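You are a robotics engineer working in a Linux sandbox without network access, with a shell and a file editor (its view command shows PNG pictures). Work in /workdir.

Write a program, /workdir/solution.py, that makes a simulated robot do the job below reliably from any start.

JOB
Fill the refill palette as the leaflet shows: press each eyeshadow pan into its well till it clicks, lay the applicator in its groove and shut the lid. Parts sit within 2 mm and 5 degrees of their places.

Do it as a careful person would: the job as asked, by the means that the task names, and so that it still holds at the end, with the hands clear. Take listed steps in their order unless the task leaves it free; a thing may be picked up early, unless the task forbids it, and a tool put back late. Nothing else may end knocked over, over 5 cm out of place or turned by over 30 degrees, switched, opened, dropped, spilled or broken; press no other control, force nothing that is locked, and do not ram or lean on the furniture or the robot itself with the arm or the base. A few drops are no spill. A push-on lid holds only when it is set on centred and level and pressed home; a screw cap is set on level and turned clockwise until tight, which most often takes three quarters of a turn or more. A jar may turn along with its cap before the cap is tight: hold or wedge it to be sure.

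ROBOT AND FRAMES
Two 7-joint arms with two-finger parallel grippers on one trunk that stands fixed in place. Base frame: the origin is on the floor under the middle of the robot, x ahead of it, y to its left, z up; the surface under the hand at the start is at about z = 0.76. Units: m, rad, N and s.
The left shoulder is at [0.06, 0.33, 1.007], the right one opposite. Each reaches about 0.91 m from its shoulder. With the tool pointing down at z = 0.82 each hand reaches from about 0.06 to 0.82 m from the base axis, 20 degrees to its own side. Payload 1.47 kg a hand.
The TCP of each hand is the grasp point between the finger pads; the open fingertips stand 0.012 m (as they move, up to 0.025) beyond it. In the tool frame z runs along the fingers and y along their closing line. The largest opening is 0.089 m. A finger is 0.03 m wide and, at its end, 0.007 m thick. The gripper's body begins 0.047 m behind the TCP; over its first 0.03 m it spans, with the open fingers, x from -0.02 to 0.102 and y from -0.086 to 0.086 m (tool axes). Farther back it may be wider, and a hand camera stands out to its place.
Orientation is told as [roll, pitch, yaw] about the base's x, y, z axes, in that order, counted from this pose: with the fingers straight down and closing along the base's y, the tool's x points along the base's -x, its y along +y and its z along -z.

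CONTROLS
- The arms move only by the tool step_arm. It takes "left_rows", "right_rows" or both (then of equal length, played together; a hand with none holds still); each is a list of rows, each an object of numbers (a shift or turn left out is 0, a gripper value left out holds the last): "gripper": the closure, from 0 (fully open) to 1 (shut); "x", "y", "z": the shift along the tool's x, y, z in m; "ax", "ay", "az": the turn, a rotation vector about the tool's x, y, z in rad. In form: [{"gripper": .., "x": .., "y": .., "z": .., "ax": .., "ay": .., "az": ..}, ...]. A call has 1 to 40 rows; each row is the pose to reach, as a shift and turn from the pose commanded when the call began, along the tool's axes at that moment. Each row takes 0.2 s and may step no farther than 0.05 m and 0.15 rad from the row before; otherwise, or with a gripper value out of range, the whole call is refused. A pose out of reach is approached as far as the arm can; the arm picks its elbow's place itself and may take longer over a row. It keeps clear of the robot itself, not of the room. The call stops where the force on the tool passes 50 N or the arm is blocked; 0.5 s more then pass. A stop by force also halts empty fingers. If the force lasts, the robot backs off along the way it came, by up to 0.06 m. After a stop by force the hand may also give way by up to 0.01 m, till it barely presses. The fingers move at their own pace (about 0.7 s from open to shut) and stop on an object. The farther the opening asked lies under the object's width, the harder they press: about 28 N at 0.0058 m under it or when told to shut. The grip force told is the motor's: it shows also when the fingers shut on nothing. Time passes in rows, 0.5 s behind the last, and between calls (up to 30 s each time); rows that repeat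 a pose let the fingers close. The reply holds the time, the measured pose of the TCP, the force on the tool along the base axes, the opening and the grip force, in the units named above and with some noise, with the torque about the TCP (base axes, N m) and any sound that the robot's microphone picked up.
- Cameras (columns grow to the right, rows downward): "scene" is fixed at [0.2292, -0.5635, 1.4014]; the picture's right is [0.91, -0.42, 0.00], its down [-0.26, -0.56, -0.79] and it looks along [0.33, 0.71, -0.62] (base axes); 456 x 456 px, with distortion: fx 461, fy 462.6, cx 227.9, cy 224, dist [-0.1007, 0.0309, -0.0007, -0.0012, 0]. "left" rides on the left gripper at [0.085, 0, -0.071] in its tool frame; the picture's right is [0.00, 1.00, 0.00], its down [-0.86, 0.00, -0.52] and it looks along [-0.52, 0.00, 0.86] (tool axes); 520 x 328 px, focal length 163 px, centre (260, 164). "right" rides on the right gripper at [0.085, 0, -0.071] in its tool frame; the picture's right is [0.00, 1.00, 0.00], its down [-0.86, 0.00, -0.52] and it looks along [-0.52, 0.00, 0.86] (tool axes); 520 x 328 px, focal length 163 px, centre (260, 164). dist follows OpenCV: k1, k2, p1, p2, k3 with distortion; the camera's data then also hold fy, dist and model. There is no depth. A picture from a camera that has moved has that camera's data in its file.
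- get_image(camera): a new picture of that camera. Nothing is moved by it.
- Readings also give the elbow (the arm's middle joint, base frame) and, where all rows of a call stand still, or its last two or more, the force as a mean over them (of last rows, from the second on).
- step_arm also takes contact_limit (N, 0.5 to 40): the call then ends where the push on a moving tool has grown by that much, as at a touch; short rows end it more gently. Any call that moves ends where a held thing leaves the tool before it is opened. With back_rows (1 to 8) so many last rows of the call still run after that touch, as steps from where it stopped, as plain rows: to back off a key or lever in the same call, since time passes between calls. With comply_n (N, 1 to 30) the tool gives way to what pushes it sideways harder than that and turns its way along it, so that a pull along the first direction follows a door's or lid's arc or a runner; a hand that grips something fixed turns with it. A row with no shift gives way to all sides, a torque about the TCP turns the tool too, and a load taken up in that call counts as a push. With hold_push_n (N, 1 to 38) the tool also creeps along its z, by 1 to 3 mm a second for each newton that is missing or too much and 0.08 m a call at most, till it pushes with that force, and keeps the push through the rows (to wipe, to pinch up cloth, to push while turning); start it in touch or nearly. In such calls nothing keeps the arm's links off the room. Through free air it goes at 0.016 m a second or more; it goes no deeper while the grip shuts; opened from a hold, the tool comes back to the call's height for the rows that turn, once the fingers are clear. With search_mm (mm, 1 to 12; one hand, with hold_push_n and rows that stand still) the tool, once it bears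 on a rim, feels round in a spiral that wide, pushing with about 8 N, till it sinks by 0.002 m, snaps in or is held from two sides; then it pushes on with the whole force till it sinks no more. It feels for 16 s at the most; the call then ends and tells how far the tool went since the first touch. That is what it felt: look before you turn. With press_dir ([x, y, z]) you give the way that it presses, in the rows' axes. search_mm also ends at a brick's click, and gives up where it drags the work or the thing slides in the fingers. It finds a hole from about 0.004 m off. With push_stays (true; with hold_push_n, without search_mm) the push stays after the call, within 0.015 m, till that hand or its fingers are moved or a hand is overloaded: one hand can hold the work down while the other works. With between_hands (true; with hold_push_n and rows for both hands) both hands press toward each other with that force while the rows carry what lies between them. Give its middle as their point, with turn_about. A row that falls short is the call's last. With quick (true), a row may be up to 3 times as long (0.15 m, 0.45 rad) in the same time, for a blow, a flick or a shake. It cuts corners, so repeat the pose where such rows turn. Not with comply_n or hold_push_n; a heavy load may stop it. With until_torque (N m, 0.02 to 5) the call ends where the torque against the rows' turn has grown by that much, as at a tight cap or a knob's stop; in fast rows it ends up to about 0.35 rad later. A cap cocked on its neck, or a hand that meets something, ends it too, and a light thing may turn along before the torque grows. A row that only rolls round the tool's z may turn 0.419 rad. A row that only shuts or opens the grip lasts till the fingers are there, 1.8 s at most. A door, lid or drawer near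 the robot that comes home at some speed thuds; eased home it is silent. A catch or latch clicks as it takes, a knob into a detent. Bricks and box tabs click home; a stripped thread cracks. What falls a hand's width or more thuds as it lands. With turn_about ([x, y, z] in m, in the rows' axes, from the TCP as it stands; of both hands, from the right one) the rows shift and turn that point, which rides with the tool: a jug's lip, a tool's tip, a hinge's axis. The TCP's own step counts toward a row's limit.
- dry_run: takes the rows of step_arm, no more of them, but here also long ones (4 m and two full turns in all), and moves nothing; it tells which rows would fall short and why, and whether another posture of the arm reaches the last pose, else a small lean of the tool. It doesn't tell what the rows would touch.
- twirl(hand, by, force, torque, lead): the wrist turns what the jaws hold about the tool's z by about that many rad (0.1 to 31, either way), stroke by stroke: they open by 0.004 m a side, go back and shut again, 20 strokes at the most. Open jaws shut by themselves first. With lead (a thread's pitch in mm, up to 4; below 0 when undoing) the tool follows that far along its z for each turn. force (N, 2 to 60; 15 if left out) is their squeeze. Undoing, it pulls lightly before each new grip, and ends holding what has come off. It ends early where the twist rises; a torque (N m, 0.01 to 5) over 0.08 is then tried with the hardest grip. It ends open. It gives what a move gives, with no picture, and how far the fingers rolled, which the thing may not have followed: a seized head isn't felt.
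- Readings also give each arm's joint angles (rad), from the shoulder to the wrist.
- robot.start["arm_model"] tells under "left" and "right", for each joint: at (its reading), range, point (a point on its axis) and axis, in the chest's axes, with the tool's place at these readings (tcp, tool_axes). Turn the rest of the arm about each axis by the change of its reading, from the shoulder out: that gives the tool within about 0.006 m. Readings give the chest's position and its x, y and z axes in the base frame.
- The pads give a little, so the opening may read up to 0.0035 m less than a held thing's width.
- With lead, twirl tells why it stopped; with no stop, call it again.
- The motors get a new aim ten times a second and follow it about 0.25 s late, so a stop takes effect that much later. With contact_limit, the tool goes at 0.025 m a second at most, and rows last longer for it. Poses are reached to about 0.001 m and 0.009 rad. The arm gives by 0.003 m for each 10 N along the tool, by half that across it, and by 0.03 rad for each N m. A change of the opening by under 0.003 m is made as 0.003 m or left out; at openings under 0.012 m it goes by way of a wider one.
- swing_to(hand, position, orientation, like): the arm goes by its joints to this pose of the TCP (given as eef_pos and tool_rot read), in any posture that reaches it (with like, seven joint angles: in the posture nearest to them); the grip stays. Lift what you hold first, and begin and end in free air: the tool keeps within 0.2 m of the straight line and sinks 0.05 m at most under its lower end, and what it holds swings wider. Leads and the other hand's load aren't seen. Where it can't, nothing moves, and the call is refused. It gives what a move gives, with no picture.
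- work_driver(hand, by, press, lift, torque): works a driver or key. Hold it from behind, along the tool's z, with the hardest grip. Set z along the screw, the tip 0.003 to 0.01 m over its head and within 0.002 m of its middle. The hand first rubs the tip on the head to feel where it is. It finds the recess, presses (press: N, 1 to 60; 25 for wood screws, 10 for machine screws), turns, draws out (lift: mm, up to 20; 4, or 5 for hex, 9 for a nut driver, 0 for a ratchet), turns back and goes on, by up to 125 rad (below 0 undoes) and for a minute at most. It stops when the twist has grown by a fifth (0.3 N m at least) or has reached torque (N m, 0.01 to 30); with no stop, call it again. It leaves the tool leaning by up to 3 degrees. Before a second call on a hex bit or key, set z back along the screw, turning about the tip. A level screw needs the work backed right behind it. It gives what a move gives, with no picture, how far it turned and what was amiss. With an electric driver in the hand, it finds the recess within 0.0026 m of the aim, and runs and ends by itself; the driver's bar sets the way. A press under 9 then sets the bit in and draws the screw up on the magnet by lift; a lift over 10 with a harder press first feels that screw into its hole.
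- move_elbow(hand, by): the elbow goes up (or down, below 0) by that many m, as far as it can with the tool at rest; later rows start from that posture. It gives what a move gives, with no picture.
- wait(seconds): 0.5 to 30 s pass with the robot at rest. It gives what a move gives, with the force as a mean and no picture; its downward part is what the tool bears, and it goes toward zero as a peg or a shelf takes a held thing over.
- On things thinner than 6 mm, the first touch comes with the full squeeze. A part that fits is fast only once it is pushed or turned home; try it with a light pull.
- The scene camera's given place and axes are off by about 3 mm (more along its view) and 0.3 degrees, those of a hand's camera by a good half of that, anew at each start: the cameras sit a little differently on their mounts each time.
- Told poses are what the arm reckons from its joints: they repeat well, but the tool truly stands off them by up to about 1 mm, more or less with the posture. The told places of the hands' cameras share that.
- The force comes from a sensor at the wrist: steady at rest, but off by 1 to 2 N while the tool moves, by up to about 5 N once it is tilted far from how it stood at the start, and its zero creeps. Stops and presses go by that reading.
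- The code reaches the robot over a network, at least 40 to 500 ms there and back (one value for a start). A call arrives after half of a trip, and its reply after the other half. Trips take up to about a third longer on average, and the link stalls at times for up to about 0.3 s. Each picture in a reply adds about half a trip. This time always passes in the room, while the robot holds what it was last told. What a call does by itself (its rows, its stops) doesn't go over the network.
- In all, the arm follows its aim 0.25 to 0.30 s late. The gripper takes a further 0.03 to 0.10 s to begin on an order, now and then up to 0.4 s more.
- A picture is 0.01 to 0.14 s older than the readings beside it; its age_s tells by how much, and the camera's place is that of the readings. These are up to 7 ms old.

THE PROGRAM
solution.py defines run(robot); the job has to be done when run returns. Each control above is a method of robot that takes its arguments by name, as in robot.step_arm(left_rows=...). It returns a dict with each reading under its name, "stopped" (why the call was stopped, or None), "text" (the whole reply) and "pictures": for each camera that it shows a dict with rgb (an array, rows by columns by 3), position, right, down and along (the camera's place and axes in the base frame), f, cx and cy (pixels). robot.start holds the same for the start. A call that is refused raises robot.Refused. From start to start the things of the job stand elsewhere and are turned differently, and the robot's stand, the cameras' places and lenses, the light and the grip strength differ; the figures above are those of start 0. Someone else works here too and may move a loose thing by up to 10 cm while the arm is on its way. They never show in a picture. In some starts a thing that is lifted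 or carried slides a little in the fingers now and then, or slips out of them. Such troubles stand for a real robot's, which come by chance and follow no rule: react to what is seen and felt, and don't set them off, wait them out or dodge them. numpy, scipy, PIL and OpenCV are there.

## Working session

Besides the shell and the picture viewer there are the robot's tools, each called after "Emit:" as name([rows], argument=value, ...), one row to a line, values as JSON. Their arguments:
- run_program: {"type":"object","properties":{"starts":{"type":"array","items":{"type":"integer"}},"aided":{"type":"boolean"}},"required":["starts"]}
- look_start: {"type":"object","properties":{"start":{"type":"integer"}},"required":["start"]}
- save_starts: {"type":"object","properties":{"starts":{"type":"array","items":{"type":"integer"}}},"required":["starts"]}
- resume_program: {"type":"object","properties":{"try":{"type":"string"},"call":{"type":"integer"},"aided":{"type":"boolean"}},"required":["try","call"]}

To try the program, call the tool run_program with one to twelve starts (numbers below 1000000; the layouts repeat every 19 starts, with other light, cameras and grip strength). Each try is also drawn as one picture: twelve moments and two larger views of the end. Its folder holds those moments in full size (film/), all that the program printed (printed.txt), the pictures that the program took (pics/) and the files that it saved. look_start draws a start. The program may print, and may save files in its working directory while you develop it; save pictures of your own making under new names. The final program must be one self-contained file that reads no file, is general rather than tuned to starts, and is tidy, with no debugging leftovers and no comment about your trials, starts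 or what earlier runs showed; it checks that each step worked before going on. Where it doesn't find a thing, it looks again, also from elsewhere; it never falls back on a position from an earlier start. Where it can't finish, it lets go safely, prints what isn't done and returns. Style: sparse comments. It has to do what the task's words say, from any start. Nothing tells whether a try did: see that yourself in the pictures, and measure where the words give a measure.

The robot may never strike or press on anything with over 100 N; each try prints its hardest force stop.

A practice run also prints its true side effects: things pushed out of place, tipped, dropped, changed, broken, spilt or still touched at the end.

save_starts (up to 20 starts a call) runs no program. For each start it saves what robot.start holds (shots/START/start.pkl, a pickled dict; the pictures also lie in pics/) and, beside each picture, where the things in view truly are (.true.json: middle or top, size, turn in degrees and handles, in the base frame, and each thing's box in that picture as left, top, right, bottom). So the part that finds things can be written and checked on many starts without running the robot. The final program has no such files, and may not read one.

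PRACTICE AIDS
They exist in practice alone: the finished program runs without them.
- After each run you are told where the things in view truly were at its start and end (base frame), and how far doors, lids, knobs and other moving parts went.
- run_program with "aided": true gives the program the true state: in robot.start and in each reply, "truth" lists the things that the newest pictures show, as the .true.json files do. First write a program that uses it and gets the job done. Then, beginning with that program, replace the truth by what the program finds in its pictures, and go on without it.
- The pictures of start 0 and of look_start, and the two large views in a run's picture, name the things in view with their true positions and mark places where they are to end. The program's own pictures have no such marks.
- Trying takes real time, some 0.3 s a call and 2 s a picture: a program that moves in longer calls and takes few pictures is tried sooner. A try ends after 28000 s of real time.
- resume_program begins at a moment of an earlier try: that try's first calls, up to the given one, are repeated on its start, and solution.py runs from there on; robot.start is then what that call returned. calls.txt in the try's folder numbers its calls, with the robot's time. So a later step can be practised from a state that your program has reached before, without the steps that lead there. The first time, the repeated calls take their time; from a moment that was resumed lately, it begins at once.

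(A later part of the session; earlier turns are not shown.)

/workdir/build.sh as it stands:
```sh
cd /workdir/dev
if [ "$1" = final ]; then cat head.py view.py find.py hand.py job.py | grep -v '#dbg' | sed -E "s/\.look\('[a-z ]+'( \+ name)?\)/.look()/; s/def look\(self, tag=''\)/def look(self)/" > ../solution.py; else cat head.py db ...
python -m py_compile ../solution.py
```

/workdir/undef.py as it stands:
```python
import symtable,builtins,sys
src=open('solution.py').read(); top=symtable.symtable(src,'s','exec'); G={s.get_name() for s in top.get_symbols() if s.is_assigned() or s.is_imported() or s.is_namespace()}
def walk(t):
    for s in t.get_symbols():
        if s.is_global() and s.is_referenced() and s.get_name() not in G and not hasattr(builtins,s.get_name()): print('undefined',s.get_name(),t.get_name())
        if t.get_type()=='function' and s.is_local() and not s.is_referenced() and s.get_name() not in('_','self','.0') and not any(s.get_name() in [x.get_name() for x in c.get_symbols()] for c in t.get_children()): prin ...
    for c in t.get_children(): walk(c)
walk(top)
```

```bash
cd /workdir && cp -r dev dev_bak12 && sh build.sh final && python undef.py | grep undefined; awk 'length>120' solution.py; grep -nE "dbg|truth|note\(|pickle|open\(|traceback|error\(|trace\(" solution.py; wc -l solution.py; grep -n "#" solution.py; cp solution.py final_v3.py; sed -n '/^def find_leaflet/,/^class Unfinished/p' solution.py | tail -n +26
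```

```text
1262 solution.py
11:# Heights of the table, a tray's floor, the palette's top, a seated pan and the shut lid.
19:# Tints relative to the tablecloth, in the leaflet's order: the row by the hinge, then the front row.
30:# Without the steel rim of its face, a pan's colour reaches out farther than this.
590:    # Room to move
682:    # Finding things
809:    # Sliding the palette
892:    # Picking
902:        # By the hinge the lid may leave room only for a grip along the rows.
943:                # Glare on a pan that lies face down hides its colour.
964:            # A low grip that is too wide has caught a tray's rim as well.
975:    # Things that have been moved or have fallen
1068:    # Putting in
1086:            # A fallen pan that goes down without a click lies face down.
1188:    # The lid
    """Rows of x, y, z, outward normal and the colour weights of a signal that rises outward."""
    rows = []
    for axis in (0, 1):
        length = half[1 - axis] - margin
        for sign in (-1, 1):
            normal = np.eye(2)[axis] * sign
            for u in np.linspace(-length, length, int(2 * length / step) + 2):
                rows.append([*(centre + normal * half + normal[::-1] * u), z, *normal, *weight])
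    return np.array(rows)


def fit_edges(view, pose, edges, spans, faint, swell=1e-5, play=1e-5):
    """Draws a flat pose onto the picture's edges; the outline may swell and the camera's height has some play.

    Gives the pose, the number and share of the visible edge points that agree with it, and the swelling."""
    first = np.r_[pose, 0, view.p[2]]
    x, slack = first, np.array([.05, .05, 1, swell, play])

    def project(x, rows, shift=0):
        return view.pixels(place(x[:3], rows[:, :2] + x[3] * rows[:, 3:5] + shift, rows[:, 2] + first[4] - x[4]))

    for span in spans:
        uv = project(x, edges)
        along = project(x, edges, edges[:, [4, 3]] * [-.001, .001]) - uv
        normal = along[:, ::-1] * [1, -1] / np.linalg.norm(along, axis=1, keepdims=True).clip(1e-9)
        normal *= np.sign(((project(x, edges, edges[:, 3:5] * .001) - uv) * normal).sum(1, keepdims=True))
        offsets = np.arange(-span - 1.5, span + 1.55, .1)
        line = uv[:, None] + normal[:, None] * offsets[:, None]
        profile = (view.sample(view.rgb, line) * edges[:, None, 5:]).sum(2)
        slope = 10 * gaussian_filter1d(profile, 5, axis=1, order=1)[:, 15:-15]
        peak = (slope * (1 - .3 * (offsets[15:-15] / span) ** 2)).argmax(1)
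        seen = view.sample(view.free, line).min(1) > .99
        ok = seen & (peak > 0) & (peak < slope.shape[1] - 1) & (slope.max(1) > faint)
        if ok.sum() < 12:
            return np.array(pose), 0, 0., 0.
        found = (uv + normal * offsets[15 + peak][:, None])[ok]

        def misses(x):
            return np.r_[((project(x, edges[ok]) - found) * normal[ok]).sum(1), (x - first) / slack]

        x = least_squares(misses, x, loss='cauchy', f_scale=span / 5, x_scale=[.001, .001, .01, .001, .001]).x
    agree = (abs(misses(x)[:-5]) < .6).sum()
    view.p[2] = x[4]
    return x[:3], agree, agree / seen.sum(), x[3]


def hollow_edges(filled):
    bright = np.full(3, 1 / 3)
    parts = [outline(WELLS[c], np.full(2, WELL_HALF), TOP, bright) for c in WELLS if c not in filled]
    return np.vstack(parts + [outline(GROOVE, GROOVE_HALF, TOP, bright)])


def top_edges(centre, z, tint, step):
    hue = tint - STEEL * (tint @ STEEL) / (STEEL @ STEEL)
    return outline(centre, np.full(2, .0127), z, -hue / (hue @ tint), step, .004)


def block(pose, centre, half, low, high):
    corners = centre + lattice([-1, 1], [-1, 1]).reshape(-1, 2) * half
    return np.vstack([place(pose, corners, z) for z in (low, high)])


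def match_palette(view, filled, centre, radius, yaws, step):
    """The flat pose near centre where the wells, the groove, the seated pans and the pink top match best."""
    n = int(.115 / step)
    axis = np.arange(-n - int(radius / step), n + int(radius / step) + 1) * step
    rgb, seen = view.warp(view.rgb, place(np.r_[centre, 0], lattice(axis, axis), TOP))
    gray = np.log(blur(rgb.mean(2), .0012 / step) + .1)
    slope = np.stack(np.gradient(gray, step), -1)
    slope /= np.hypot(np.linalg.norm(slope, axis=2, keepdims=True), 25)
    redness = (rgb[..., 0] - rgb[..., 1]) / (rgb.sum(2) + .1)
    pink = np.interp(redness, [.008, .022, .06, .09], [-1, 1, 1, 0])
    seen = cv2.erode(seen.astype(np.uint8), np.ones((3, 3)))
    image = (np.dstack([slope, pink]) * seen[..., None]).astype(np.float32)
    rgb, seen = view.warp(view.rgb, place(np.r_[centre, 0], lattice(axis, axis), SEATED))
    tops = cv2.blur(likeness(rgb, view.white) * seen[..., None], (int(.013 / step) * 2 + 1,) * 2)
    edges, cells = hollow_edges(filled), lattice(*[np.arange(-n, n + 1) * step] * 2)
    best = []
    for yaw in yaws:
        model = np.zeros((2 * n + 1, 2 * n + 1, 3), np.float32)
        i, j = (edges[:, :2] @ turn(yaw).T / step + n).round().astype(int).T
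        np.add.at(model, (i, j), np.c_[edges[:, 3:5] @ turn(yaw).T, 0 * i])
        inside = cells @ turn(yaw)
        beyond = (abs(inside) - PALETTE).max(2)
        around = (beyond > .004) & (beyond < .016) & (inside[..., 1] < .04)
        model[..., 2] = ((beyond < 0) - 2. * around) * step ** 2 * 6e3
        score = cv2.matchTemplate(image, model, cv2.TM_CCORR)
        for k, colour in enumerate(COLOURS):
            if colour in filled:
                i, j = (turn(yaw) @ WELLS[colour] / step + n).round().astype(int)
                score += 80 * tops[i:i + len(score), j:j + len(score), k]
        i, j = np.unravel_index(score.argmax(), score.shape)
        best.append((score[i, j], np.r_[centre + axis[[i + n, j + n]], yaw]))
    return best_of(best)


def fit_palette(view, pose, filled, play):
    rim = outline(np.zeros(2), PALETTE, TOP, (-2, 2, 0), .003, .008)
    rim[((local(pose, view.p) - rim[:, :2]) * rim[:, 3:5]).sum(1) > 0, 2] = TABLE
    edges = np.vstack([rim[rim[:, 4] < .5], hollow_edges(filled)])
    seated = [colour for colour in WELLS if colour in filled]
    rise = (SEATED - edges[:, 2:3]) / (view.p[2] - edges[:, 2:3])
    sight = [edges[:, :2] + k * rise * (local(pose, view.p) - edges[:, :2]) for k in (0, 1)]
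    covered = np.zeros(len(edges), bool)
    for colour in seated:
        covered |= (abs(np.subtract(sight, WELLS[colour])).max(2) < PAN_HALF + .003).any(0)
    tops = [top_edges(WELLS[c], SEATED, np.array(COLOURS[c]), .003) for c in seated]
    return fit_edges(view, pose, np.vstack([edges[~covered], *tops]), (3, 2, 1.5), .015, play=play)


def settle_palette(view, pose, filled, play):
    """The best fit among the poses that lay wells over wells: shifted along the rows, or turned round."""
    height, fits = view.p[2], []
    for y, yaw in ((0, 0), (WELLS['cream'][1] + WELLS['green'][1], np.pi)):
        for xy in place(pose, [(k * PITCH, y) for k in (0, -1, 1, -2, 2)], 0)[:, :2]:
            view.p[2] = height
            fitted, count, share, _ = fit_palette(view, np.r_[xy, pose[2] + yaw], filled, play)
            fits.append((count * share, fitted, count, share, view.p[2]))
    _, pose, count, share, view.p[2] = best_of(fits)
    return pose, count, share


def chroma(rgb):
    r, g, b = np.moveaxis(np.asarray(rgb), -1, 0)
    total = r + g + b + .02
    return np.stack([(r - g) / total, (r + g - 2 * b) / total / 1.73, np.log(total)], -1)


def likeness(rgb, white):
    """How well colours match each pan's and not the palette's, allowing for overexposure and the hand's warm shadow."""
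    tints, rgb = np.array([*COLOURS.values(), BLUSH]), rgb[..., None, :]
    burnt = ((rgb * white - 246) / 7).clip(0, 1)
    gain = (rgb / tints.clip(.8)).max(-1, keepdims=True)
    rgb, tints = rgb + burnt * (gain * tints - rgb).clip(0), chroma(tints)
    miss = chroma(rgb) - tints
    shade = (-miss[..., 2]).clip(0, .9)
    spread = .022 + .17 * np.hypot(*tints.T[:2]) + .04 * shade
    far = (miss[..., 0] ** 2 + (miss[..., 1] - .03 * shade) ** 2) / spread ** 2
    far += ((miss[..., 2] + .7 * shade) / .45) ** 2
    return (np.exp(-far / 2) * (far == far.min(-1, keepdims=True)))[..., :-1]


def match_pans(view, centre, radius, z, breadths=(PAN_HALF,), any_colour=0.):
    """Even oblongs near centre, a pan's length long: their flat poses, scores for each colour and half breadths."""
    cells = lattice(*[np.arange(-radius - .02, radius + .02, .0015)] * 2)
    found, scores = [np.r_[centre, 0, PAN_HALF]], [np.zeros(len(COLOURS))]
    for breadth, yaw in ((b, np.radians(a)) for b in breadths for a in range(0, 90 if b == PAN_HALF else 180, 10)):
        sizes = [round(half / .0015) - 2 for half in (breadth, PAN_HALF)]
        window = tuple(2 * n - 1 for n in sizes[::-1])
        points = place(np.r_[centre, yaw], cells, z)
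        rgb, seen = view.warp(view.rgb, points)
        middle = cv2.blur(rgb, window)
        level = np.linalg.norm(middle, axis=2) + .2
        grain = (cv2.blur(rgb * rgb, window) - middle ** 2).sum(2)
        oblong = (1 if breadth == PAN_HALF else .85) / (1 + grain / (.16 * level) ** 2)
        for axis, (n, along) in enumerate(zip(sizes, ((window[0], 1), (1, window[1])))):
            strip = cv2.blur(rgb, along)
            for sign in (-1, 1):
                inner = np.roll(strip, n * sign, axis)
                change = np.max([((np.roll(strip, (n + k) * sign, axis) - inner) ** 2).sum(2) for k in (2, 3, 4)], 0)
                oblong *= np.sqrt(np.tanh(np.sqrt(change) / level / .2))
        oblong *= (cv2.blur(seen.astype(np.float32), (17, 17)) > .9) * (np.linalg.norm(cells, axis=2) < radius)
        peaks = (oblong > .1) & (oblong == cv2.dilate(oblong, np.ones((5, 5))))
        found.append(np.c_[points[peaks][:, :2], np.tile((yaw, breadth), (peaks.sum(), 1))])
        scores.append(oblong[peaks][:, None] * (likeness(middle[peaks], view.white) + any_colour))
    found = np.vstack(found)
    return found[:, :3], dict(zip(COLOURS, np.vstack(scores).T)), found[:, 3]


def fit_pan(view, pose, z):
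    tint = view.warp(view.rgb, place(pose, lattice(*[np.linspace(-.007, .007, 8)] * 2), z))[0].mean((0, 1))
    return fit_edges(view, pose, top_edges(np.zeros(2), z, tint, .001), (3, 2, 1.5), .02, swell=.002)


def match_applicator(view, centre, radius, z, weigh):
    """The score and flat pose of the likeliest lone, thin black handle with two light tips near centre."""
    cells = lattice(*[np.arange(-radius - .06, radius + .06, .0015)] * 2)
    value = view.rgb.max(2)
    shade = value + 4 * (view.rgb[..., 0] - view.rgb[..., 1] - .02).clip(0, .06)
    best = []
    for yaw in np.radians(np.arange(0, 180, 4)):
        points = place(np.r_[centre, yaw], cells, z)
        gray, seen = view.warp(value, points)
        handle = cv2.dilate(cv2.blur(np.where(seen, view.warp(shade, points)[0], .3), (3, 9)), np.ones((37, 1)))
        gray[~seen] = .7
        black = (gray < .22).astype(np.float32)
        clutter = (37 * cv2.blur(black, (37, 91)) - 9 * cv2.blur(black, (9, 91))) / 28
        beside = cv2.erode(cv2.blur(gray, (3, 25)), np.ones((23, 1)))
        beside = np.minimum(np.roll(beside, 7, 1), np.roll(beside, -7, 1))
        spot = cv2.blur(gray, (3, 5))
        tips = np.minimum(np.roll(spot, 30, 0), np.roll(spot, -30, 0))
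        score = np.sqrt((1 - (handle + .1) / (beside + .1)).clip(0) * (1 - (handle + .1) / (tips + .1)).clip(0))
        score *= cv2.blur(seen.astype(np.float32), (1, 51)) / (1 + (12 * clutter) ** 2)
        score *= weigh(points, 'applicator') * (np.linalg.norm(cells, axis=2) < radius)
        k = np.unravel_index(score.argmax(), score.shape)
        best.append((score[k], np.r_[points[k][:2], yaw]))
    return best_of(best)


def fit_applicator(view, pose, z):
    """The flat pose that puts both of the handle's ends where black gives way to a light tip."""
    step = .00025
    points = place(pose, lattice(np.arange(-280, 281) * step, np.arange(-44, 45) * step), z + .0028)
    gray, seen = view.warp(view.gray, points)
    across = gaussian_filter1d(np.log(gray + .15), 10, axis=1)
    rise = sum(sigma * gaussian_filter1d(across, sigma, axis=0, order=1) for sigma in (4, 12))
    rise *= cv2.erode(seen.astype(np.uint8), np.ones((25, 9)))
    half = round(HANDLE_HALF / step)
    aside = abs(np.arange(-44, 45)) * 1e-4
    ahead, behind = rise[200 + half:361 + half] - aside, -rise[200 - half:361 - half] - aside
    i = (ahead.max(1) + behind.max(1)).argmax()
    a, b = points[200 + i + half, ahead[i].argmax()], points[200 + i - half, behind[i].argmax()]
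    return np.r_[(a + b)[:2] / 2, np.arctan2(*(a - b)[1::-1])]


def finger_offset(view):
    """How far the camera must be shifted to its right for the fingers to stand symmetric."""
    p, R, width = view.tool
    across = np.arange(-.03, .03001, .0002)
    depth = fingertip(width) - np.linspace(.002, .016, 15)[:, None]
    face = view.warp(view.gray, p + np.stack(np.broadcast_arrays(.015, across, depth), -1) @ R.T)[0]
    slope = np.gradient(blur(face.clip(.25, .55), 1), axis=1)
    mirror = sum(np.convolve(row, -row) for row in slope)[len(across) - 51:len(across) + 50]
    return view.side - (mirror.argmax() - 50) * .0001


class Unfinished(Exception):
```

Emit:
run_program(starts=[7001,7002,7003,7004,7005,7006,7007,7008,7009,7010,7011,7012])

```text
start 7001: the program ran to its end; ended at 452 s after 209 calls; force stops 0; side effects: none; picture: runs/061_start7001/film.png
truly, at the start (base frame, m): refill palette middle [0.609, 0.023, 0.765], turned 0.0 degrees; eyeshadow applicator middle [0.619, 0.274, 0.775], turned -105.0 degrees; cream eyeshadow pan middle [0.69, -0.197, 0.77], turned -95.0 degrees; yellow eyeshadow pan middle [0.671, 0.291, 0.77], turned -95.0 degrees; orange eyeshadow pan middle [0.632, -0.218, 0.77], turned -102.0 degrees; red eyeshadow pan middle [0.73, 0.3, 0.77], turned -116.0 degrees; pink eyeshadow pan middle [0.682, -0.251, 0.77], turned -88.0 degrees; green eyeshadow pan middle [0.699, -0.142, 0.77], turned -102.0 degrees; teal eyeshadow pan middle [0.716, 0.247, 0.77], turned -109.0 degrees; blue eyeshadow pan middle [0.642, -0.159, 0.77], turned -109.0 degrees; purple eyeshadow pan middle [0.656, 0.233, 0.77], turned -116.0 degrees; brown eyeshadow pan middle [0.701, 0.194, 0.77], turned -102.0 degrees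; right refill tray middle [0.643, -0.189, 0.765], turned -99.0 degrees; stopwatch lanyard middle [0.633, -0.339, 0.763]; refill palette lid middle [0.61, 0.103, 0.823], turned to 105.0 degrees (shut 0.0, open 105.0); stopwatch lanyard middle [0.637, -0.343, 0.762]
truly, at the end (base frame, m): refill palette middle [0.572, 0.019, 0.765], turned -1.0 degrees; eyeshadow applicator middle [0.571, -0.023, 0.77], turned 179.0 degrees; cream eyeshadow pan middle [0.498, 0.052, 0.773], turned -91.0 degrees; yellow eyeshadow pan middle [0.535, 0.052, 0.773], turned -91.0 degrees; orange eyeshadow pan middle [0.572, 0.051, 0.773], turned -91.0 degrees; red eyeshadow pan middle [0.609, 0.051, 0.773], turned 179.0 degrees; pink eyeshadow pan middle [0.646, 0.05, 0.773], turned -91.0 degrees; green eyeshadow pan middle [0.498, 0.012, 0.773], turned -91.0 degrees; teal eyeshadow pan middle [0.535, 0.012, 0.773], turned 179.0 degrees; blue eyeshadow pan middle [0.572, 0.011, 0.773], turned -91.0 degrees; purple eyeshadow pan middle [0.609, 0.011, 0.773], turned 179.0 degrees; brown eyeshadow pan middle [0.646, 0.01, 0.773], turned 179.0 degrees; stopwatch lanyard middle [0.624, -0.41, 0.762]; stopwatch lanyard middle [0.629, -0.402, 0.763]; whistle middle [0.639, -0.366, 0.769], turned -100.0 degrees; stopwatch lanyard middle [0.633, -0.339, 0.763]
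truly, parts that move: refill palette lid turns from 0 (shut) to 105 (open) degrees: 105 at the start, -0 to 105 on the way, -0 at the end
All pans and the applicator are in, and the lid is shut.

start 7002: the program ran to its end; ended at 516 s after 226 calls; force stops 0; side effects: none; picture: runs/061_start7002/film.png
truly, at the start (base frame, m): refill palette middle [0.6, -0.078, 0.765], turned -6.0 degrees; eyeshadow applicator middle [0.643, 0.147, 0.775], turned -85.0 degrees; cream eyeshadow pan middle [0.688, -0.262, 0.77], turned -89.0 degrees; yellow eyeshadow pan middle [0.686, 0.181, 0.77], turned -75.0 degrees; orange eyeshadow pan middle [0.633, -0.289, 0.77], turned -96.0 degrees; red eyeshadow pan middle [0.738, 0.21, 0.77], turned -96.0 degrees; pink eyeshadow pan middle [0.685, -0.317, 0.77], turned -82.0 degrees; green eyeshadow pan middle [0.691, -0.207, 0.77], turned -96.0 degrees; teal eyeshadow pan middle [0.742, 0.155, 0.77], turned -89.0 degrees; blue eyeshadow pan middle [0.635, -0.229, 0.77], turned -103.0 degrees; purple eyeshadow pan middle [0.691, 0.121, 0.77], turned -96.0 degrees; brown eyeshadow pan middle [0.747, 0.101, 0.77], turned -82.0 degrees; right refill tray middle [0.64, -0.26, 0.765], turned -93.0 degrees; stopwatch lanyard middle [0.633, -0.439, 0.763]; whistle middle [0.639, -0.466, 0.769], turned -100.0 degrees; knotted lanyard hank middle [0.668, -0.432, 0.767], turned -98.0 degrees
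truly, at the end (base frame, m): refill palette middle [0.555, -0.074, 0.765], turned -7.0 degrees; eyeshadow applicator middle [0.55, -0.116, 0.77], turned 173.0 degrees; cream eyeshadow pan middle [0.485, -0.034, 0.773], turned -97.0 degrees; yellow eyeshadow pan middle [0.522, -0.038, 0.773], turned -97.0 degrees; orange eyeshadow pan middle [0.558, -0.042, 0.773], turned -97.0 degrees; red eyeshadow pan middle [0.595, -0.047, 0.773], turned -97.0 degrees; pink eyeshadow pan middle [0.632, -0.051, 0.773], turned -97.0 degrees; green eyeshadow pan middle [0.48, -0.073, 0.773], turned -97.0 degrees; teal eyeshadow pan middle [0.517, -0.078, 0.773], turned -97.0 degrees; blue eyeshadow pan middle [0.554, -0.082, 0.773], turned -97.0 degrees; purple eyeshadow pan middle [0.59, -0.086, 0.773], turned -97.0 degrees; brown eyeshadow pan middle [0.627, -0.091, 0.773], turned -7.0 degrees; stopwatch lanyard middle [0.633, -0.439, 0.763]; stopwatch lanyard middle [0.637, -0.443, 0.762]; stopwatch lanyard middle [0.624, -0.51, 0.762]; stopwatch lanyard middle [0.628, -0.502, 0.763]
truly, parts that move: refill palette lid turns from 0 (shut) to 105 (open) degrees: 105 at the start, -0 to 105 on the way, -0 at the end
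All pans and the applicator are in, and the lid is shut.

start 7003: the program ran to its end; ended at 585 s after 230 calls; force stops 0; side effects: none; picture: runs/061_start7003/film.png
truly, at the start (base frame, m): refill palette middle [0.602, -0.021, 0.765], turned -88.0 degrees; eyeshadow applicator middle [0.571, 0.205, 0.775], turned -70.0 degrees; cream eyeshadow pan middle [0.647, -0.23, 0.77], turned -82.0 degrees; yellow eyeshadow pan middle [0.604, 0.249, 0.77], turned -60.0 degrees; orange eyeshadow pan middle [0.596, -0.264, 0.77], turned -89.0 degrees; red eyeshadow pan middle [0.646, 0.291, 0.77], turned -81.0 degrees; pink eyeshadow pan middle [0.652, -0.284, 0.77], turned -75.0 degrees; green eyeshadow pan middle [0.643, -0.175, 0.77], turned -89.0 degrees; teal eyeshadow pan middle [0.665, 0.239, 0.77], turned -74.0 degrees; blue eyeshadow pan middle [0.591, -0.204, 0.77], turned -96.0 degrees; purple eyeshadow pan middle [0.624, 0.192, 0.77], turned -81.0 degrees; brown eyeshadow pan middle [0.684, 0.187, 0.77], turned -67.0 degrees; right refill tray middle [0.599, -0.234, 0.765], turned -85.0 degrees; refill palette lid middle [0.682, -0.019, 0.823], turned to 105.0 degrees (shut 0.0, open 105.0); stopwatch lanyard middle [0.583, -0.389, 0.763]; knotted lanyard hank middle [0.618, -0.382, 0.767], turned -98.0 degrees
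truly, at the end (base frame, m): refill palette middle [0.602, -0.012, 0.765], turned -90.0 degrees; eyeshadow applicator middle [0.56, -0.011, 0.77], turned -91.0 degrees; cream eyeshadow pan middle [0.634, 0.062, 0.773], turned 90.0 degrees; yellow eyeshadow pan middle [0.634, 0.025, 0.773], turned -90.0 degrees; orange eyeshadow pan middle [0.634, -0.012, 0.773], turned 0.0 degrees; red eyeshadow pan middle [0.634, -0.049, 0.773], turned -90.0 degrees; pink eyeshadow pan middle [0.634, -0.086, 0.773], turned 0.0 degrees; green eyeshadow pan middle [0.594, 0.062, 0.773], turned 180.0 degrees; teal eyeshadow pan middle [0.594, 0.025, 0.773], turned -90.0 degrees; blue eyeshadow pan middle [0.594, -0.012, 0.773], turned -90.0 degrees; purple eyeshadow pan middle [0.594, -0.049, 0.773], turned -90.0 degrees; brown eyeshadow pan middle [0.594, -0.086, 0.773], turned -90.0 degrees; little powder bowl middle [0.61, 0.46, 0.776], turned -90.0 degrees; right refill tray middle [0.599, -0.234, 0.765], turned -85.0 degrees; left refill tray middle [0.62, 0.223, 0.765], turned -70.0 degrees; sponge dish middle [0.75, 0.45, 0.77], turned -98.0 degrees
truly, parts that move: refill palette lid turns from 0 (shut) to 105 (open) degrees: 105 at the start, -0 to 105 on the way, -0 at the end
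All pans and the applicator are in, and the lid is shut.

start 7004: the program ran to its end; ended at 575 s after 213 calls; force stops 0; side effects: none; picture: runs/061_start7004/film.png
truly, at the start (base frame, m): refill palette middle [0.638, -0.014, 0.765], turned -102.0 degrees; eyeshadow applicator middle [0.61, 0.204, 0.775], turned -80.0 degrees; cream eyeshadow pan middle [0.717, -0.232, 0.77], turned -87.0 degrees; yellow eyeshadow pan middle [0.65, 0.242, 0.77], turned -69.0 degrees; orange eyeshadow pan middle [0.663, -0.261, 0.77], turned -94.0 degrees; red eyeshadow pan middle [0.698, 0.276, 0.77], turned -90.0 degrees; pink eyeshadow pan middle [0.717, -0.287, 0.77], turned -80.0 degrees; green eyeshadow pan middle [0.718, -0.177, 0.77], turned -94.0 degrees; teal eyeshadow pan middle [0.708, 0.222, 0.77], turned -83.0 degrees; blue eyeshadow pan middle [0.664, -0.201, 0.77], turned -101.0 degrees; purple eyeshadow pan middle [0.66, 0.183, 0.77], turned -90.0 degrees; brown eyeshadow pan middle [0.718, 0.168, 0.77], turned -76.0 degrees; left refill tray middle [0.661, 0.213, 0.765], turned -80.0 degrees; right refill tray middle [0.669, -0.231, 0.765], turned -91.0 degrees; refill palette lid middle [0.716, -0.03, 0.823], turned to 105.0 degrees (shut 0.0, open 105.0); whistle middle [0.639, -0.416, 0.769], turned -100.0 degrees
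truly, at the end (base frame, m): refill palette middle [0.614, -0.007, 0.765], turned -103.0 degrees; eyeshadow applicator middle [0.574, 0.002, 0.77], turned -103.0 degrees; cream eyeshadow pan middle [0.662, 0.058, 0.773], turned -104.0 degrees; yellow eyeshadow pan middle [0.654, 0.022, 0.773], turned -104.0 degrees; orange eyeshadow pan middle [0.645, -0.014, 0.773], turned 77.0 degrees; red eyeshadow pan middle [0.637, -0.05, 0.773], turned 167.0 degrees; pink eyeshadow pan middle [0.629, -0.086, 0.773], turned -13.0 degrees; green eyeshadow pan middle [0.623, 0.067, 0.773], turned -13.0 degrees; teal eyeshadow pan middle [0.615, 0.031, 0.773], turned -103.0 degrees; blue eyeshadow pan middle [0.606, -0.005, 0.773], turned 167.0 degrees; purple eyeshadow pan middle [0.598, -0.041, 0.773], turned -103.0 degrees; brown eyeshadow pan middle [0.59, -0.077, 0.773], turned -103.0 degrees; whistle middle [0.639, -0.416, 0.769], turned -100.0 degrees; little powder bowl middle [0.66, 0.46, 0.776], turned -90.0 degrees; knotted lanyard hank middle [0.668, -0.382, 0.767], turned -98.0 degrees; stopwatch middle [0.672, -0.467, 0.769], turned -94.0 degrees
truly, parts that move: refill palette lid turns from 0 (shut) to 105 (open) degrees: 105 at the start, -0 to 105 on the way, -0 at the end
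All pans and the applicator are in, and the lid is shut.

start 7005: the program ran to its end; ended at 399 s after 188 calls; force stops 0; side effects: none; picture: runs/061_start7005/film.png
truly, at the start (base frame, m): refill palette middle [0.517, -0.01, 0.765], turned -102.0 degrees; eyeshadow applicator middle [0.527, 0.222, 0.775], turned -83.0 degrees; cream eyeshadow pan middle [0.609, -0.249, 0.77], turned -91.0 degrees; yellow eyeshadow pan middle [0.569, 0.258, 0.77], turned -72.0 degrees; orange eyeshadow pan middle [0.553, -0.275, 0.77], turned -98.0 degrees; red eyeshadow pan middle [0.62, 0.289, 0.77], turned -93.0 degrees; pink eyeshadow pan middle [0.605, -0.304, 0.77], turned -84.0 degrees; green eyeshadow pan middle [0.613, -0.194, 0.77], turned -98.0 degrees; teal eyeshadow pan middle [0.626, 0.235, 0.77], turned -86.0 degrees; blue eyeshadow pan middle [0.558, -0.215, 0.77], turned -105.0 degrees; purple eyeshadow pan middle [0.577, 0.198, 0.77], turned -93.0 degrees; brown eyeshadow pan middle [0.633, 0.18, 0.77], turned -79.0 degrees; right refill tray middle [0.561, -0.245, 0.765], turned -94.0 degrees; stopwatch lanyard middle [0.533, -0.389, 0.763]; stopwatch lanyard middle [0.537, -0.393, 0.762]; knotted lanyard hank middle [0.568, -0.382, 0.767], turned -98.0 degrees
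truly, at the end (base frame, m): refill palette middle [0.517, -0.005, 0.765], turned -102.0 degrees; eyeshadow applicator middle [0.476, 0.003, 0.77], turned -102.0 degrees; cream eyeshadow pan middle [0.564, 0.061, 0.773], turned -102.0 degrees; yellow eyeshadow pan middle [0.556, 0.025, 0.773], turned -102.0 degrees; orange eyeshadow pan middle [0.548, -0.012, 0.773], turned -102.0 degrees; red eyeshadow pan middle [0.54, -0.048, 0.773], turned 168.0 degrees; pink eyeshadow pan middle [0.533, -0.084, 0.773], turned -12.0 degrees; green eyeshadow pan middle [0.524, 0.069, 0.773], turned 168.0 degrees; teal eyeshadow pan middle [0.517, 0.033, 0.773], turned -102.0 degrees; blue eyeshadow pan middle [0.509, -0.003, 0.773], turned -102.0 degrees; purple eyeshadow pan middle [0.501, -0.039, 0.773], turned -102.0 degrees; brown eyeshadow pan middle [0.494, -0.076, 0.773], turned -102.0 degrees; stopwatch lanyard middle [0.524, -0.46, 0.762]; stopwatch lanyard middle [0.528, -0.452, 0.763]; whistle middle [0.539, -0.416, 0.769], turned -100.0 degrees; stopwatch lanyard middle [0.533, -0.389, 0.763]
truly, parts that move: refill palette lid turns from 0 (shut) to 105 (open) degrees: 105 at the start, -0 to 105 on the way, -0 at the end
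All pans and the applicator are in, and the lid is shut.

start 7006: the program ran to its end; ended at 550 s after 214 calls; force stops 0; side effects: none; picture: runs/061_start7006/film.png
truly, at the start (base frame, m): refill palette middle [0.638, -0.062, 0.765], turned -81.0 degrees; eyeshadow applicator middle [0.588, 0.175, 0.775], turned -84.0 degrees; cream eyeshadow pan middle [0.671, -0.3, 0.77], turned -91.0 degrees; yellow eyeshadow pan middle [0.631, 0.21, 0.77], turned -74.0 degrees; orange eyeshadow pan middle [0.615, -0.326, 0.77], turned -98.0 degrees; red eyeshadow pan middle [0.682, 0.24, 0.77], turned -95.0 degrees; pink eyeshadow pan middle [0.667, -0.355, 0.77], turned -84.0 degrees; green eyeshadow pan middle [0.675, -0.245, 0.77], turned -98.0 degrees; teal eyeshadow pan middle [0.688, 0.186, 0.77], turned -88.0 degrees; blue eyeshadow pan middle [0.619, -0.266, 0.77], turned -105.0 degrees; purple eyeshadow pan middle [0.637, 0.15, 0.77], turned -95.0 degrees; brown eyeshadow pan middle [0.693, 0.131, 0.77], turned -81.0 degrees; right refill tray middle [0.623, -0.296, 0.765], turned -94.0 degrees; stopwatch lanyard middle [0.583, -0.439, 0.763]; knotted lanyard hank middle [0.618, -0.432, 0.767], turned -98.0 degrees; whistle middle [0.589, -0.466, 0.769], turned -100.0 degrees
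truly, at the end (base frame, m): refill palette middle [0.613, -0.044, 0.765], turned -81.0 degrees; eyeshadow applicator middle [0.571, -0.05, 0.77], turned -81.0 degrees; cream eyeshadow pan middle [0.634, 0.034, 0.773], turned 9.0 degrees; yellow eyeshadow pan middle [0.639, -0.002, 0.773], turned -81.0 degrees; orange eyeshadow pan middle [0.645, -0.039, 0.773], turned -81.0 degrees; red eyeshadow pan middle [0.651, -0.075, 0.773], turned -81.0 degrees; pink eyeshadow pan middle [0.656, -0.112, 0.773], turned 9.0 degrees; green eyeshadow pan middle [0.594, 0.028, 0.773], turned -82.0 degrees; teal eyeshadow pan middle [0.6, -0.008, 0.773], turned -81.0 degrees; blue eyeshadow pan middle [0.606, -0.045, 0.773], turned -81.0 degrees; purple eyeshadow pan middle [0.611, -0.081, 0.773], turned 9.0 degrees; brown eyeshadow pan middle [0.617, -0.118, 0.773], turned -81.0 degrees; stopwatch lanyard middle [0.583, -0.439, 0.763]; whistle middle [0.589, -0.466, 0.769], turned -100.0 degrees; stopwatch lanyard middle [0.574, -0.51, 0.762]; little powder bowl middle [0.61, 0.41, 0.776], turned -90.0 degrees
truly, parts that move: refill palette lid turns from 0 (shut) to 105 (open) degrees: 105 at the start, -0 to 105 on the way, -0 at the end; rose blush compact lid turns from 0 (shut) to 115 (open) degrees: -0 at the start, -0 to -0 on the way, -0 at the end
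All pans and the applicator are in, and the lid is shut.

start 7007: the program ran to its end; ended at 577 s after 239 calls; force stops 0; side effects: none; picture: runs/061_start7007/film.png
truly, at the start (base frame, m): refill palette middle [0.55, -0.056, 0.765], turned 45.0 degrees; eyeshadow applicator middle [0.544, 0.206, 0.775], turned -97.0 degrees; cream eyeshadow pan middle [0.597, -0.283, 0.77], turned -82.0 degrees; yellow eyeshadow pan middle [0.593, 0.231, 0.77], turned -86.0 degrees; orange eyeshadow pan middle [0.546, -0.317, 0.77], turned -89.0 degrees; red eyeshadow pan middle [0.65, 0.249, 0.77], turned -107.0 degrees; pink eyeshadow pan middle [0.602, -0.338, 0.77], turned -75.0 degrees; green eyeshadow pan middle [0.593, -0.228, 0.77], turned -89.0 degrees; teal eyeshadow pan middle [0.643, 0.194, 0.77], turned -100.0 degrees; blue eyeshadow pan middle [0.541, -0.257, 0.77], turned -96.0 degrees; purple eyeshadow pan middle [0.586, 0.171, 0.77], turned -107.0 degrees; brown eyeshadow pan middle [0.637, 0.14, 0.77], turned -93.0 degrees; little powder bowl middle [0.56, 0.41, 0.776], turned -90.0 degrees; right refill tray middle [0.55, -0.286, 0.765], turned -86.0 degrees; refill palette lid middle [0.493, 0.001, 0.823], turned to 105.0 degrees (shut 0.0, open 105.0); makeup sponge middle [0.7, 0.4, 0.777]
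truly, at the end (base frame, m): refill palette middle [0.539, -0.063, 0.765], turned 44.0 degrees; eyeshadow applicator middle [0.568, -0.093, 0.77], turned -136.0 degrees; cream eyeshadow pan middle [0.463, -0.092, 0.773], turned -46.0 degrees; yellow eyeshadow pan middle [0.49, -0.066, 0.773], turned -136.0 degrees; orange eyeshadow pan middle [0.516, -0.041, 0.773], turned -46.0 degrees; red eyeshadow pan middle [0.543, -0.015, 0.773], turned -136.0 degrees; pink eyeshadow pan middle [0.569, 0.011, 0.773], turned -46.0 degrees; green eyeshadow pan middle [0.491, -0.121, 0.773], turned -46.0 degrees; teal eyeshadow pan middle [0.518, -0.095, 0.773], turned 45.0 degrees; blue eyeshadow pan middle [0.544, -0.069, 0.773], turned -46.0 degrees; purple eyeshadow pan middle [0.571, -0.043, 0.773], turned -136.0 degrees; brown eyeshadow pan middle [0.597, -0.017, 0.773], turned -136.0 degrees; stopwatch lanyard middle [0.533, -0.439, 0.763]; stopwatch lanyard middle [0.537, -0.443, 0.762]; whistle middle [0.539, -0.466, 0.769], turned -100.0 degrees; little powder bowl middle [0.56, 0.41, 0.776], turned -90.0 degrees
truly, parts that move: refill palette lid turns from 0 (shut) to 105 (open) degrees: 105 at the start, -0 to 105 on the way, -0 at the end
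All pans and the applicator are in, and the lid is shut.

start 7008: the program ran to its end; ended at 514 s after 193 calls; force stops 0; side effects: none; picture: runs/061_start7008/film.png
truly, at the start (base frame, m): refill palette middle [0.566, -0.022, 0.765], turned -172.0 degrees; eyeshadow applicator middle [0.578, 0.206, 0.775], turned -62.0 degrees; cream eyeshadow pan middle [0.654, -0.232, 0.77], turned -85.0 degrees; yellow eyeshadow pan middle [0.605, 0.253, 0.77], turned -52.0 degrees; orange eyeshadow pan middle [0.601, -0.264, 0.77], turned -92.0 degrees; red eyeshadow pan middle [0.641, 0.301, 0.77], turned -73.0 degrees; pink eyeshadow pan middle [0.655, -0.287, 0.77], turned -78.0 degrees; green eyeshadow pan middle [0.652, -0.177, 0.77], turned -92.0 degrees; teal eyeshadow pan middle [0.667, 0.252, 0.77], turned -66.0 degrees; blue eyeshadow pan middle [0.599, -0.204, 0.77], turned -99.0 degrees; purple eyeshadow pan middle [0.633, 0.2, 0.77], turned -73.0 degrees; brown eyeshadow pan middle [0.692, 0.203, 0.77], turned -59.0 degrees; stopwatch lanyard middle [0.583, -0.389, 0.763]; stopwatch lanyard middle [0.587, -0.393, 0.762]; knotted lanyard hank middle [0.618, -0.382, 0.767], turned -98.0 degrees; whistle middle [0.589, -0.415, 0.769], turned -100.0 degrees
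truly, at the end (base frame, m): refill palette middle [0.57, -0.023, 0.765], turned -173.0 degrees; eyeshadow applicator middle [0.566, 0.019, 0.77], turned -173.0 degrees; cream eyeshadow pan middle [0.647, -0.046, 0.773], turned 97.0 degrees; yellow eyeshadow pan middle [0.611, -0.05, 0.773], turned -83.0 degrees; orange eyeshadow pan middle [0.574, -0.055, 0.773], turned -83.0 degrees; red eyeshadow pan middle [0.537, -0.059, 0.773], turned -83.0 degrees; pink eyeshadow pan middle [0.501, -0.064, 0.773], turned -83.0 degrees; green eyeshadow pan middle [0.642, -0.006, 0.773], turned 97.0 degrees; teal eyeshadow pan middle [0.606, -0.01, 0.773], turned -83.0 degrees; blue eyeshadow pan middle [0.569, -0.015, 0.773], turned 97.0 degrees; purple eyeshadow pan middle [0.532, -0.02, 0.773], turned -83.0 degrees; brown eyeshadow pan middle [0.496, -0.024, 0.773], turned -83.0 degrees; stopwatch lanyard middle [0.574, -0.46, 0.762]; stopwatch lanyard middle [0.579, -0.452, 0.763]; stopwatch lanyard middle [0.583, -0.389, 0.763]; whistle middle [0.589, -0.415, 0.769], turned -100.0 degrees
truly, parts that move: refill palette lid turns from 0 (shut) to 105 (open) degrees: 105 at the start, -0 to 105 on the way, -0 at the end
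All pans and the applicator are in, and the lid is shut.

start 7009: the program ran to its end; ended at 554 s after 219 calls; force stops 0; side effects: none; picture: runs/061_start7009/film.png
truly, at the start (base frame, m): refill palette middle [0.55, 0.063, 0.765], turned -158.0 degrees; eyeshadow applicator middle [0.525, 0.264, 0.775], turned -76.0 degrees; cream eyeshadow pan middle [0.606, -0.141, 0.77], turned -89.0 degrees; yellow eyeshadow pan middle [0.563, 0.304, 0.77], turned -65.0 degrees; orange eyeshadow pan middle [0.55, -0.169, 0.77], turned -96.0 degrees; red eyeshadow pan middle [0.609, 0.341, 0.77], turned -86.0 degrees; pink eyeshadow pan middle [0.603, -0.196, 0.77], turned -82.0 degrees; green eyeshadow pan middle [0.608, -0.086, 0.77], turned -96.0 degrees; teal eyeshadow pan middle [0.622, 0.288, 0.77], turned -79.0 degrees; blue eyeshadow pan middle [0.553, -0.109, 0.77], turned -103.0 degrees; purple eyeshadow pan middle [0.577, 0.246, 0.77], turned -86.0 degrees; brown eyeshadow pan middle [0.636, 0.235, 0.77], turned -72.0 degrees; refill palette lid middle [0.58, -0.011, 0.823], turned to 105.0 degrees (shut 0.0, open 105.0); right refill tray middle [0.558, -0.139, 0.765], turned -93.0 degrees; left refill tray middle [0.576, 0.276, 0.765], turned -76.0 degrees; stopwatch lanyard middle [0.533, -0.339, 0.763]
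truly, at the end (base frame, m): refill palette middle [0.534, 0.077, 0.765], turned -158.0 degrees; eyeshadow applicator middle [0.519, 0.116, 0.77], turned -158.0 degrees; cream eyeshadow pan middle [0.615, 0.074, 0.773], turned -158.0 degrees; yellow eyeshadow pan middle [0.581, 0.061, 0.773], turned -68.0 degrees; orange eyeshadow pan middle [0.546, 0.047, 0.773], turned -158.0 degrees; red eyeshadow pan middle [0.512, 0.033, 0.773], turned -68.0 degrees; pink eyeshadow pan middle [0.477, 0.02, 0.773], turned -68.0 degrees; green eyeshadow pan middle [0.6, 0.112, 0.773], turned 112.0 degrees; teal eyeshadow pan middle [0.566, 0.098, 0.773], turned -68.0 degrees; blue eyeshadow pan middle [0.531, 0.084, 0.773], turned 112.0 degrees; purple eyeshadow pan middle [0.497, 0.07, 0.773], turned -68.0 degrees; brown eyeshadow pan middle [0.463, 0.057, 0.773], turned -68.0 degrees; stopwatch lanyard middle [0.524, -0.41, 0.762]; stopwatch lanyard middle [0.529, -0.402, 0.763]; whistle middle [0.539, -0.366, 0.769], turned -100.0 degrees; stopwatch lanyard middle [0.533, -0.339, 0.763]
truly, parts that move: refill palette lid turns from 0 (shut) to 105 (open) degrees: 105 at the start, -0 to 105 on the way, -0 at the end
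All pans and the applicator are in, and the lid is shut.

start 7010: the program ran to its end; ended at 409 s after 193 calls; force stops 0; side effects: none; picture: runs/061_start7010/film.png
truly, at the start (base frame, m): refill palette middle [0.513, 0.052, 0.765], turned -161.0 degrees; eyeshadow applicator middle [0.531, 0.266, 0.775], turned -93.0 degrees; cream eyeshadow pan middle [0.597, -0.183, 0.77], turned -92.0 degrees; yellow eyeshadow pan middle [0.578, 0.293, 0.77], turned -83.0 degrees; orange eyeshadow pan middle [0.54, -0.207, 0.77], turned -99.0 degrees; red eyeshadow pan middle [0.633, 0.315, 0.77], turned -104.0 degrees; pink eyeshadow pan middle [0.592, -0.237, 0.77], turned -85.0 degrees; green eyeshadow pan middle [0.603, -0.128, 0.77], turned -99.0 degrees; teal eyeshadow pan middle [0.63, 0.26, 0.77], turned -97.0 degrees; blue eyeshadow pan middle [0.546, -0.147, 0.77], turned -106.0 degrees; purple eyeshadow pan middle [0.575, 0.233, 0.77], turned -104.0 degrees; brown eyeshadow pan middle [0.627, 0.205, 0.77], turned -90.0 degrees; refill palette lid middle [0.539, -0.023, 0.823], turned to 105.0 degrees (shut 0.0, open 105.0); right refill tray middle [0.549, -0.178, 0.765], turned -96.0 degrees; knotted lanyard hank middle [0.568, -0.332, 0.767], turned -98.0 degrees; whistle middle [0.539, -0.366, 0.769], turned -100.0 degrees
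truly, at the end (base frame, m): refill palette middle [0.519, 0.055, 0.765], turned -161.0 degrees; eyeshadow applicator middle [0.507, 0.094, 0.77], turned -161.0 degrees; cream eyeshadow pan middle [0.599, 0.048, 0.773], turned -71.0 degrees; yellow eyeshadow pan middle [0.564, 0.036, 0.773], turned -71.0 degrees; orange eyeshadow pan middle [0.529, 0.024, 0.773], turned -71.0 degrees; red eyeshadow pan middle [0.494, 0.013, 0.773], turned -161.0 degrees; pink eyeshadow pan middle [0.459, 0.001, 0.773], turned -71.0 degrees; green eyeshadow pan middle [0.586, 0.086, 0.773], turned -161.0 degrees; teal eyeshadow pan middle [0.551, 0.074, 0.773], turned -71.0 degrees; blue eyeshadow pan middle [0.516, 0.062, 0.773], turned -161.0 degrees; purple eyeshadow pan middle [0.481, 0.051, 0.773], turned -71.0 degrees; brown eyeshadow pan middle [0.446, 0.039, 0.773], turned -72.0 degrees; stopwatch lanyard middle [0.524, -0.41, 0.762]; stopwatch lanyard middle [0.529, -0.402, 0.763]; whistle middle [0.539, -0.366, 0.769], turned -100.0 degrees; stopwatch lanyard middle [0.533, -0.339, 0.763]
truly, parts that move: refill palette lid turns from 0 (shut) to 105 (open) degrees: 105 at the start, -0 to 105 on the way, -0 at the end; stopwatch reset button slides from 0 (shut) to 2 (open) mm: -0 at the start, -0 to -0 on the way, -0 at the end
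All pans and the applicator are in, and the lid is shut.

start 7011: the program ran to its end; ended at 441 s after 187 calls; force stops 0; side effects: none; picture: runs/061_start7011/film.png
truly, at the start (base frame, m): refill palette middle [0.513, 0.096, 0.765], turned 158.0 degrees; eyeshadow applicator middle [0.535, 0.297, 0.775], turned -72.0 degrees; cream eyeshadow pan middle [0.615, -0.147, 0.77], turned -89.0 degrees; yellow eyeshadow pan middle [0.569, 0.34, 0.77], turned -61.0 degrees; orange eyeshadow pan middle [0.56, -0.175, 0.77], turned -96.0 degrees; red eyeshadow pan middle [0.613, 0.381, 0.77], turned -82.0 degrees; pink eyeshadow pan middle [0.613, -0.202, 0.77], turned -82.0 degrees; green eyeshadow pan middle [0.617, -0.092, 0.77], turned -96.0 degrees; teal eyeshadow pan middle [0.63, 0.328, 0.77], turned -75.0 degrees; blue eyeshadow pan middle [0.562, -0.115, 0.77], turned -103.0 degrees; purple eyeshadow pan middle [0.588, 0.283, 0.77], turned -82.0 degrees; brown eyeshadow pan middle [0.647, 0.276, 0.77], turned -68.0 degrees; refill palette lid middle [0.483, 0.021, 0.823], turned to 105.0 degrees (shut 0.0, open 105.0); right refill tray middle [0.567, -0.145, 0.765], turned -92.0 degrees; stopwatch lanyard middle [0.533, -0.289, 0.763]; knotted lanyard hank middle [0.568, -0.282, 0.767], turned -98.0 degrees
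truly, at the end (base frame, m): refill palette middle [0.514, 0.095, 0.765], turned 158.0 degrees; eyeshadow applicator middle [0.53, 0.135, 0.77], turned -22.0 degrees; cream eyeshadow pan middle [0.571, 0.038, 0.773], turned -112.0 degrees; yellow eyeshadow pan middle [0.537, 0.052, 0.773], turned -112.0 degrees; orange eyeshadow pan middle [0.502, 0.066, 0.773], turned -22.0 degrees; red eyeshadow pan middle [0.468, 0.079, 0.773], turned -112.0 degrees; pink eyeshadow pan middle [0.434, 0.093, 0.773], turned -112.0 degrees; green eyeshadow pan middle [0.586, 0.075, 0.773], turned 158.0 degrees; teal eyeshadow pan middle [0.552, 0.089, 0.773], turned -112.0 degrees; blue eyeshadow pan middle [0.517, 0.103, 0.773], turned 68.0 degrees; purple eyeshadow pan middle [0.483, 0.117, 0.773], turned -112.0 degrees; brown eyeshadow pan middle [0.449, 0.13, 0.773], turned -112.0 degrees; stopwatch lanyard middle [0.524, -0.36, 0.762]; stopwatch lanyard middle [0.529, -0.352, 0.763]; whistle middle [0.539, -0.316, 0.769], turned -100.0 degrees; stopwatch middle [0.572, -0.367, 0.769], turned -94.0 degrees
truly, parts that move: refill palette lid turns from 0 (shut) to 105 (open) degrees: 105 at the start, -0 to 105 on the way, -0 at the end
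All pans and the applicator are in, and the lid is shut.

start 7012: the program ran to its end; ended at 450 s after 201 calls; force stops 0; side effects: none; picture: runs/061_start7012/film.png
truly, at the start (base frame, m): refill palette middle [0.558, 0.039, 0.765], turned 103.0 degrees; eyeshadow applicator middle [0.584, 0.262, 0.775], turned -86.0 degrees; cream eyeshadow pan middle [0.648, -0.189, 0.77], turned -86.0 degrees; yellow eyeshadow pan middle [0.627, 0.296, 0.77], turned -75.0 degrees; orange eyeshadow pan middle [0.594, -0.219, 0.77], turned -93.0 degrees; red eyeshadow pan middle [0.679, 0.325, 0.77], turned -96.0 degrees; pink eyeshadow pan middle [0.648, -0.244, 0.77], turned -79.0 degrees; green eyeshadow pan middle [0.648, -0.134, 0.77], turned -93.0 degrees; teal eyeshadow pan middle [0.683, 0.27, 0.77], turned -89.0 degrees; blue eyeshadow pan middle [0.594, -0.159, 0.77], turned -100.0 degrees; purple eyeshadow pan middle [0.632, 0.236, 0.77], turned -96.0 degrees; brown eyeshadow pan middle [0.688, 0.215, 0.77], turned -82.0 degrees; refill palette lid middle [0.48, 0.021, 0.823], turned to 105.0 degrees (shut 0.0, open 105.0); little powder bowl middle [0.61, 0.51, 0.776], turned -90.0 degrees; right refill tray middle [0.6, -0.189, 0.765], turned -90.0 degrees; stopwatch lanyard middle [0.583, -0.339, 0.763]
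truly, at the end (base frame, m): refill palette middle [0.553, 0.033, 0.765], turned 101.0 degrees; eyeshadow applicator middle [0.595, 0.042, 0.77], turned -79.0 degrees; cream eyeshadow pan middle [0.536, -0.046, 0.773], turned 11.0 degrees; yellow eyeshadow pan middle [0.529, -0.01, 0.773], turned -79.0 degrees; orange eyeshadow pan middle [0.522, 0.027, 0.773], turned -79.0 degrees; red eyeshadow pan middle [0.515, 0.063, 0.773], turned -79.0 degrees; pink eyeshadow pan middle [0.507, 0.099, 0.773], turned 11.0 degrees; green eyeshadow pan middle [0.576, -0.038, 0.772], turned -167.0 degrees; teal eyeshadow pan middle [0.568, -0.002, 0.773], turned -79.0 degrees; blue eyeshadow pan middle [0.561, 0.034, 0.773], turned -78.0 degrees; purple eyeshadow pan middle [0.554, 0.071, 0.773], turned -79.0 degrees; brown eyeshadow pan middle [0.546, 0.107, 0.773], turned -79.0 degrees; stopwatch lanyard middle [0.574, -0.41, 0.762]; stopwatch lanyard middle [0.579, -0.402, 0.763]; whistle middle [0.589, -0.366, 0.769], turned -100.0 degrees; stopwatch lanyard middle [0.583, -0.339, 0.763]
truly, parts that move: refill palette lid turns from 0 (shut) to 105 (open) degrees: 105 at the start, -0 to 105 on the way, -0 at the end
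All pans and the applicator are in, and the lid is shut.
```

```bash
cd /workdir; cat runs/061_start7012/printed.txt; ls runs/061_start7012/pics | grep png | tr '\n' ' '; sed -n 85,135p runs/061_start7012/calls.txt | tr '\n' ';'
```

```text
All pans and the applicator are in, and the lid is shut.
000_left.png 000_right.png 000_scene.png 010_left.png 011_right.png 014_left.png 015_right.png 019_left.png 023_right.png 028_right.png 034_right.png 046_right.png 049_right.png 055_right.png 060_left.png 066_left.png 073_left.png 077_right.png 083_right.png 089_right.png 093_left.png 099_left.png 105_left.png 109_right.png 115_right.png 121_right.png 124_right.png 129_right.png 139_right.png 142_left.png 148_left.png 154_left.png 159_right.png 164_right.png 171_right.png 174_left.png 180_left.png 186_left.png 188_left.png 194_left.png 200_left.png 203_left.png 208_left.png 214_left.png 219_left.png 222_left.png 85 217.7 s get_image;86 222.8 s step_arm;87 226.2 s step_arm;88 226.2 s get_image;89 228.0 s step_arm;90 229.6 s step_arm;91 230.6 s step_arm;92 236.1 s step_arm;93 236.1 s get_image;94 238.3 s step_arm;95 239.6 s step_arm;96 242.3 s step_arm;97 243.7 s step_arm;98 245.1 s step_arm;99 245.2 s get_image;100 250.5 s step_arm;101 250.6 s get_image;102 252.2 s step_arm;103 253.8 s step_arm;104 254.8 s step_arm;105 258.8 s step_arm;106 258.9 s get_image;107 261.1 s step_arm;108 262.6 s step_arm;109 264.9 s step_arm;110 274.7 s step_arm;111 277.3 s step_arm;112 278.9 s step_arm;113 280.3 s step_arm;114 280.4 s get_image;115 285.2 s step_arm;116 289.6 s step_arm;117 289.7 s get_image;118 291.3 s step_arm;119 292.9 s step_arm;120 293.9 s step_arm;121 298.5 s step_arm;122 298.6 s get_image;123 301.0 s step_arm;124 302.7 s step_arm;125 305.1 s step_arm;126 306.5 s step_arm;127 307.9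 s step_arm;128 308.0 s get_image;129 313.1 s step_arm;130 314.3 s swing_to;131 317.7 s step_arm;132 317.8 s get_image;133 319.4 s step_arm;134 321.0 s step_arm;135 322.2 s step_arm;
```

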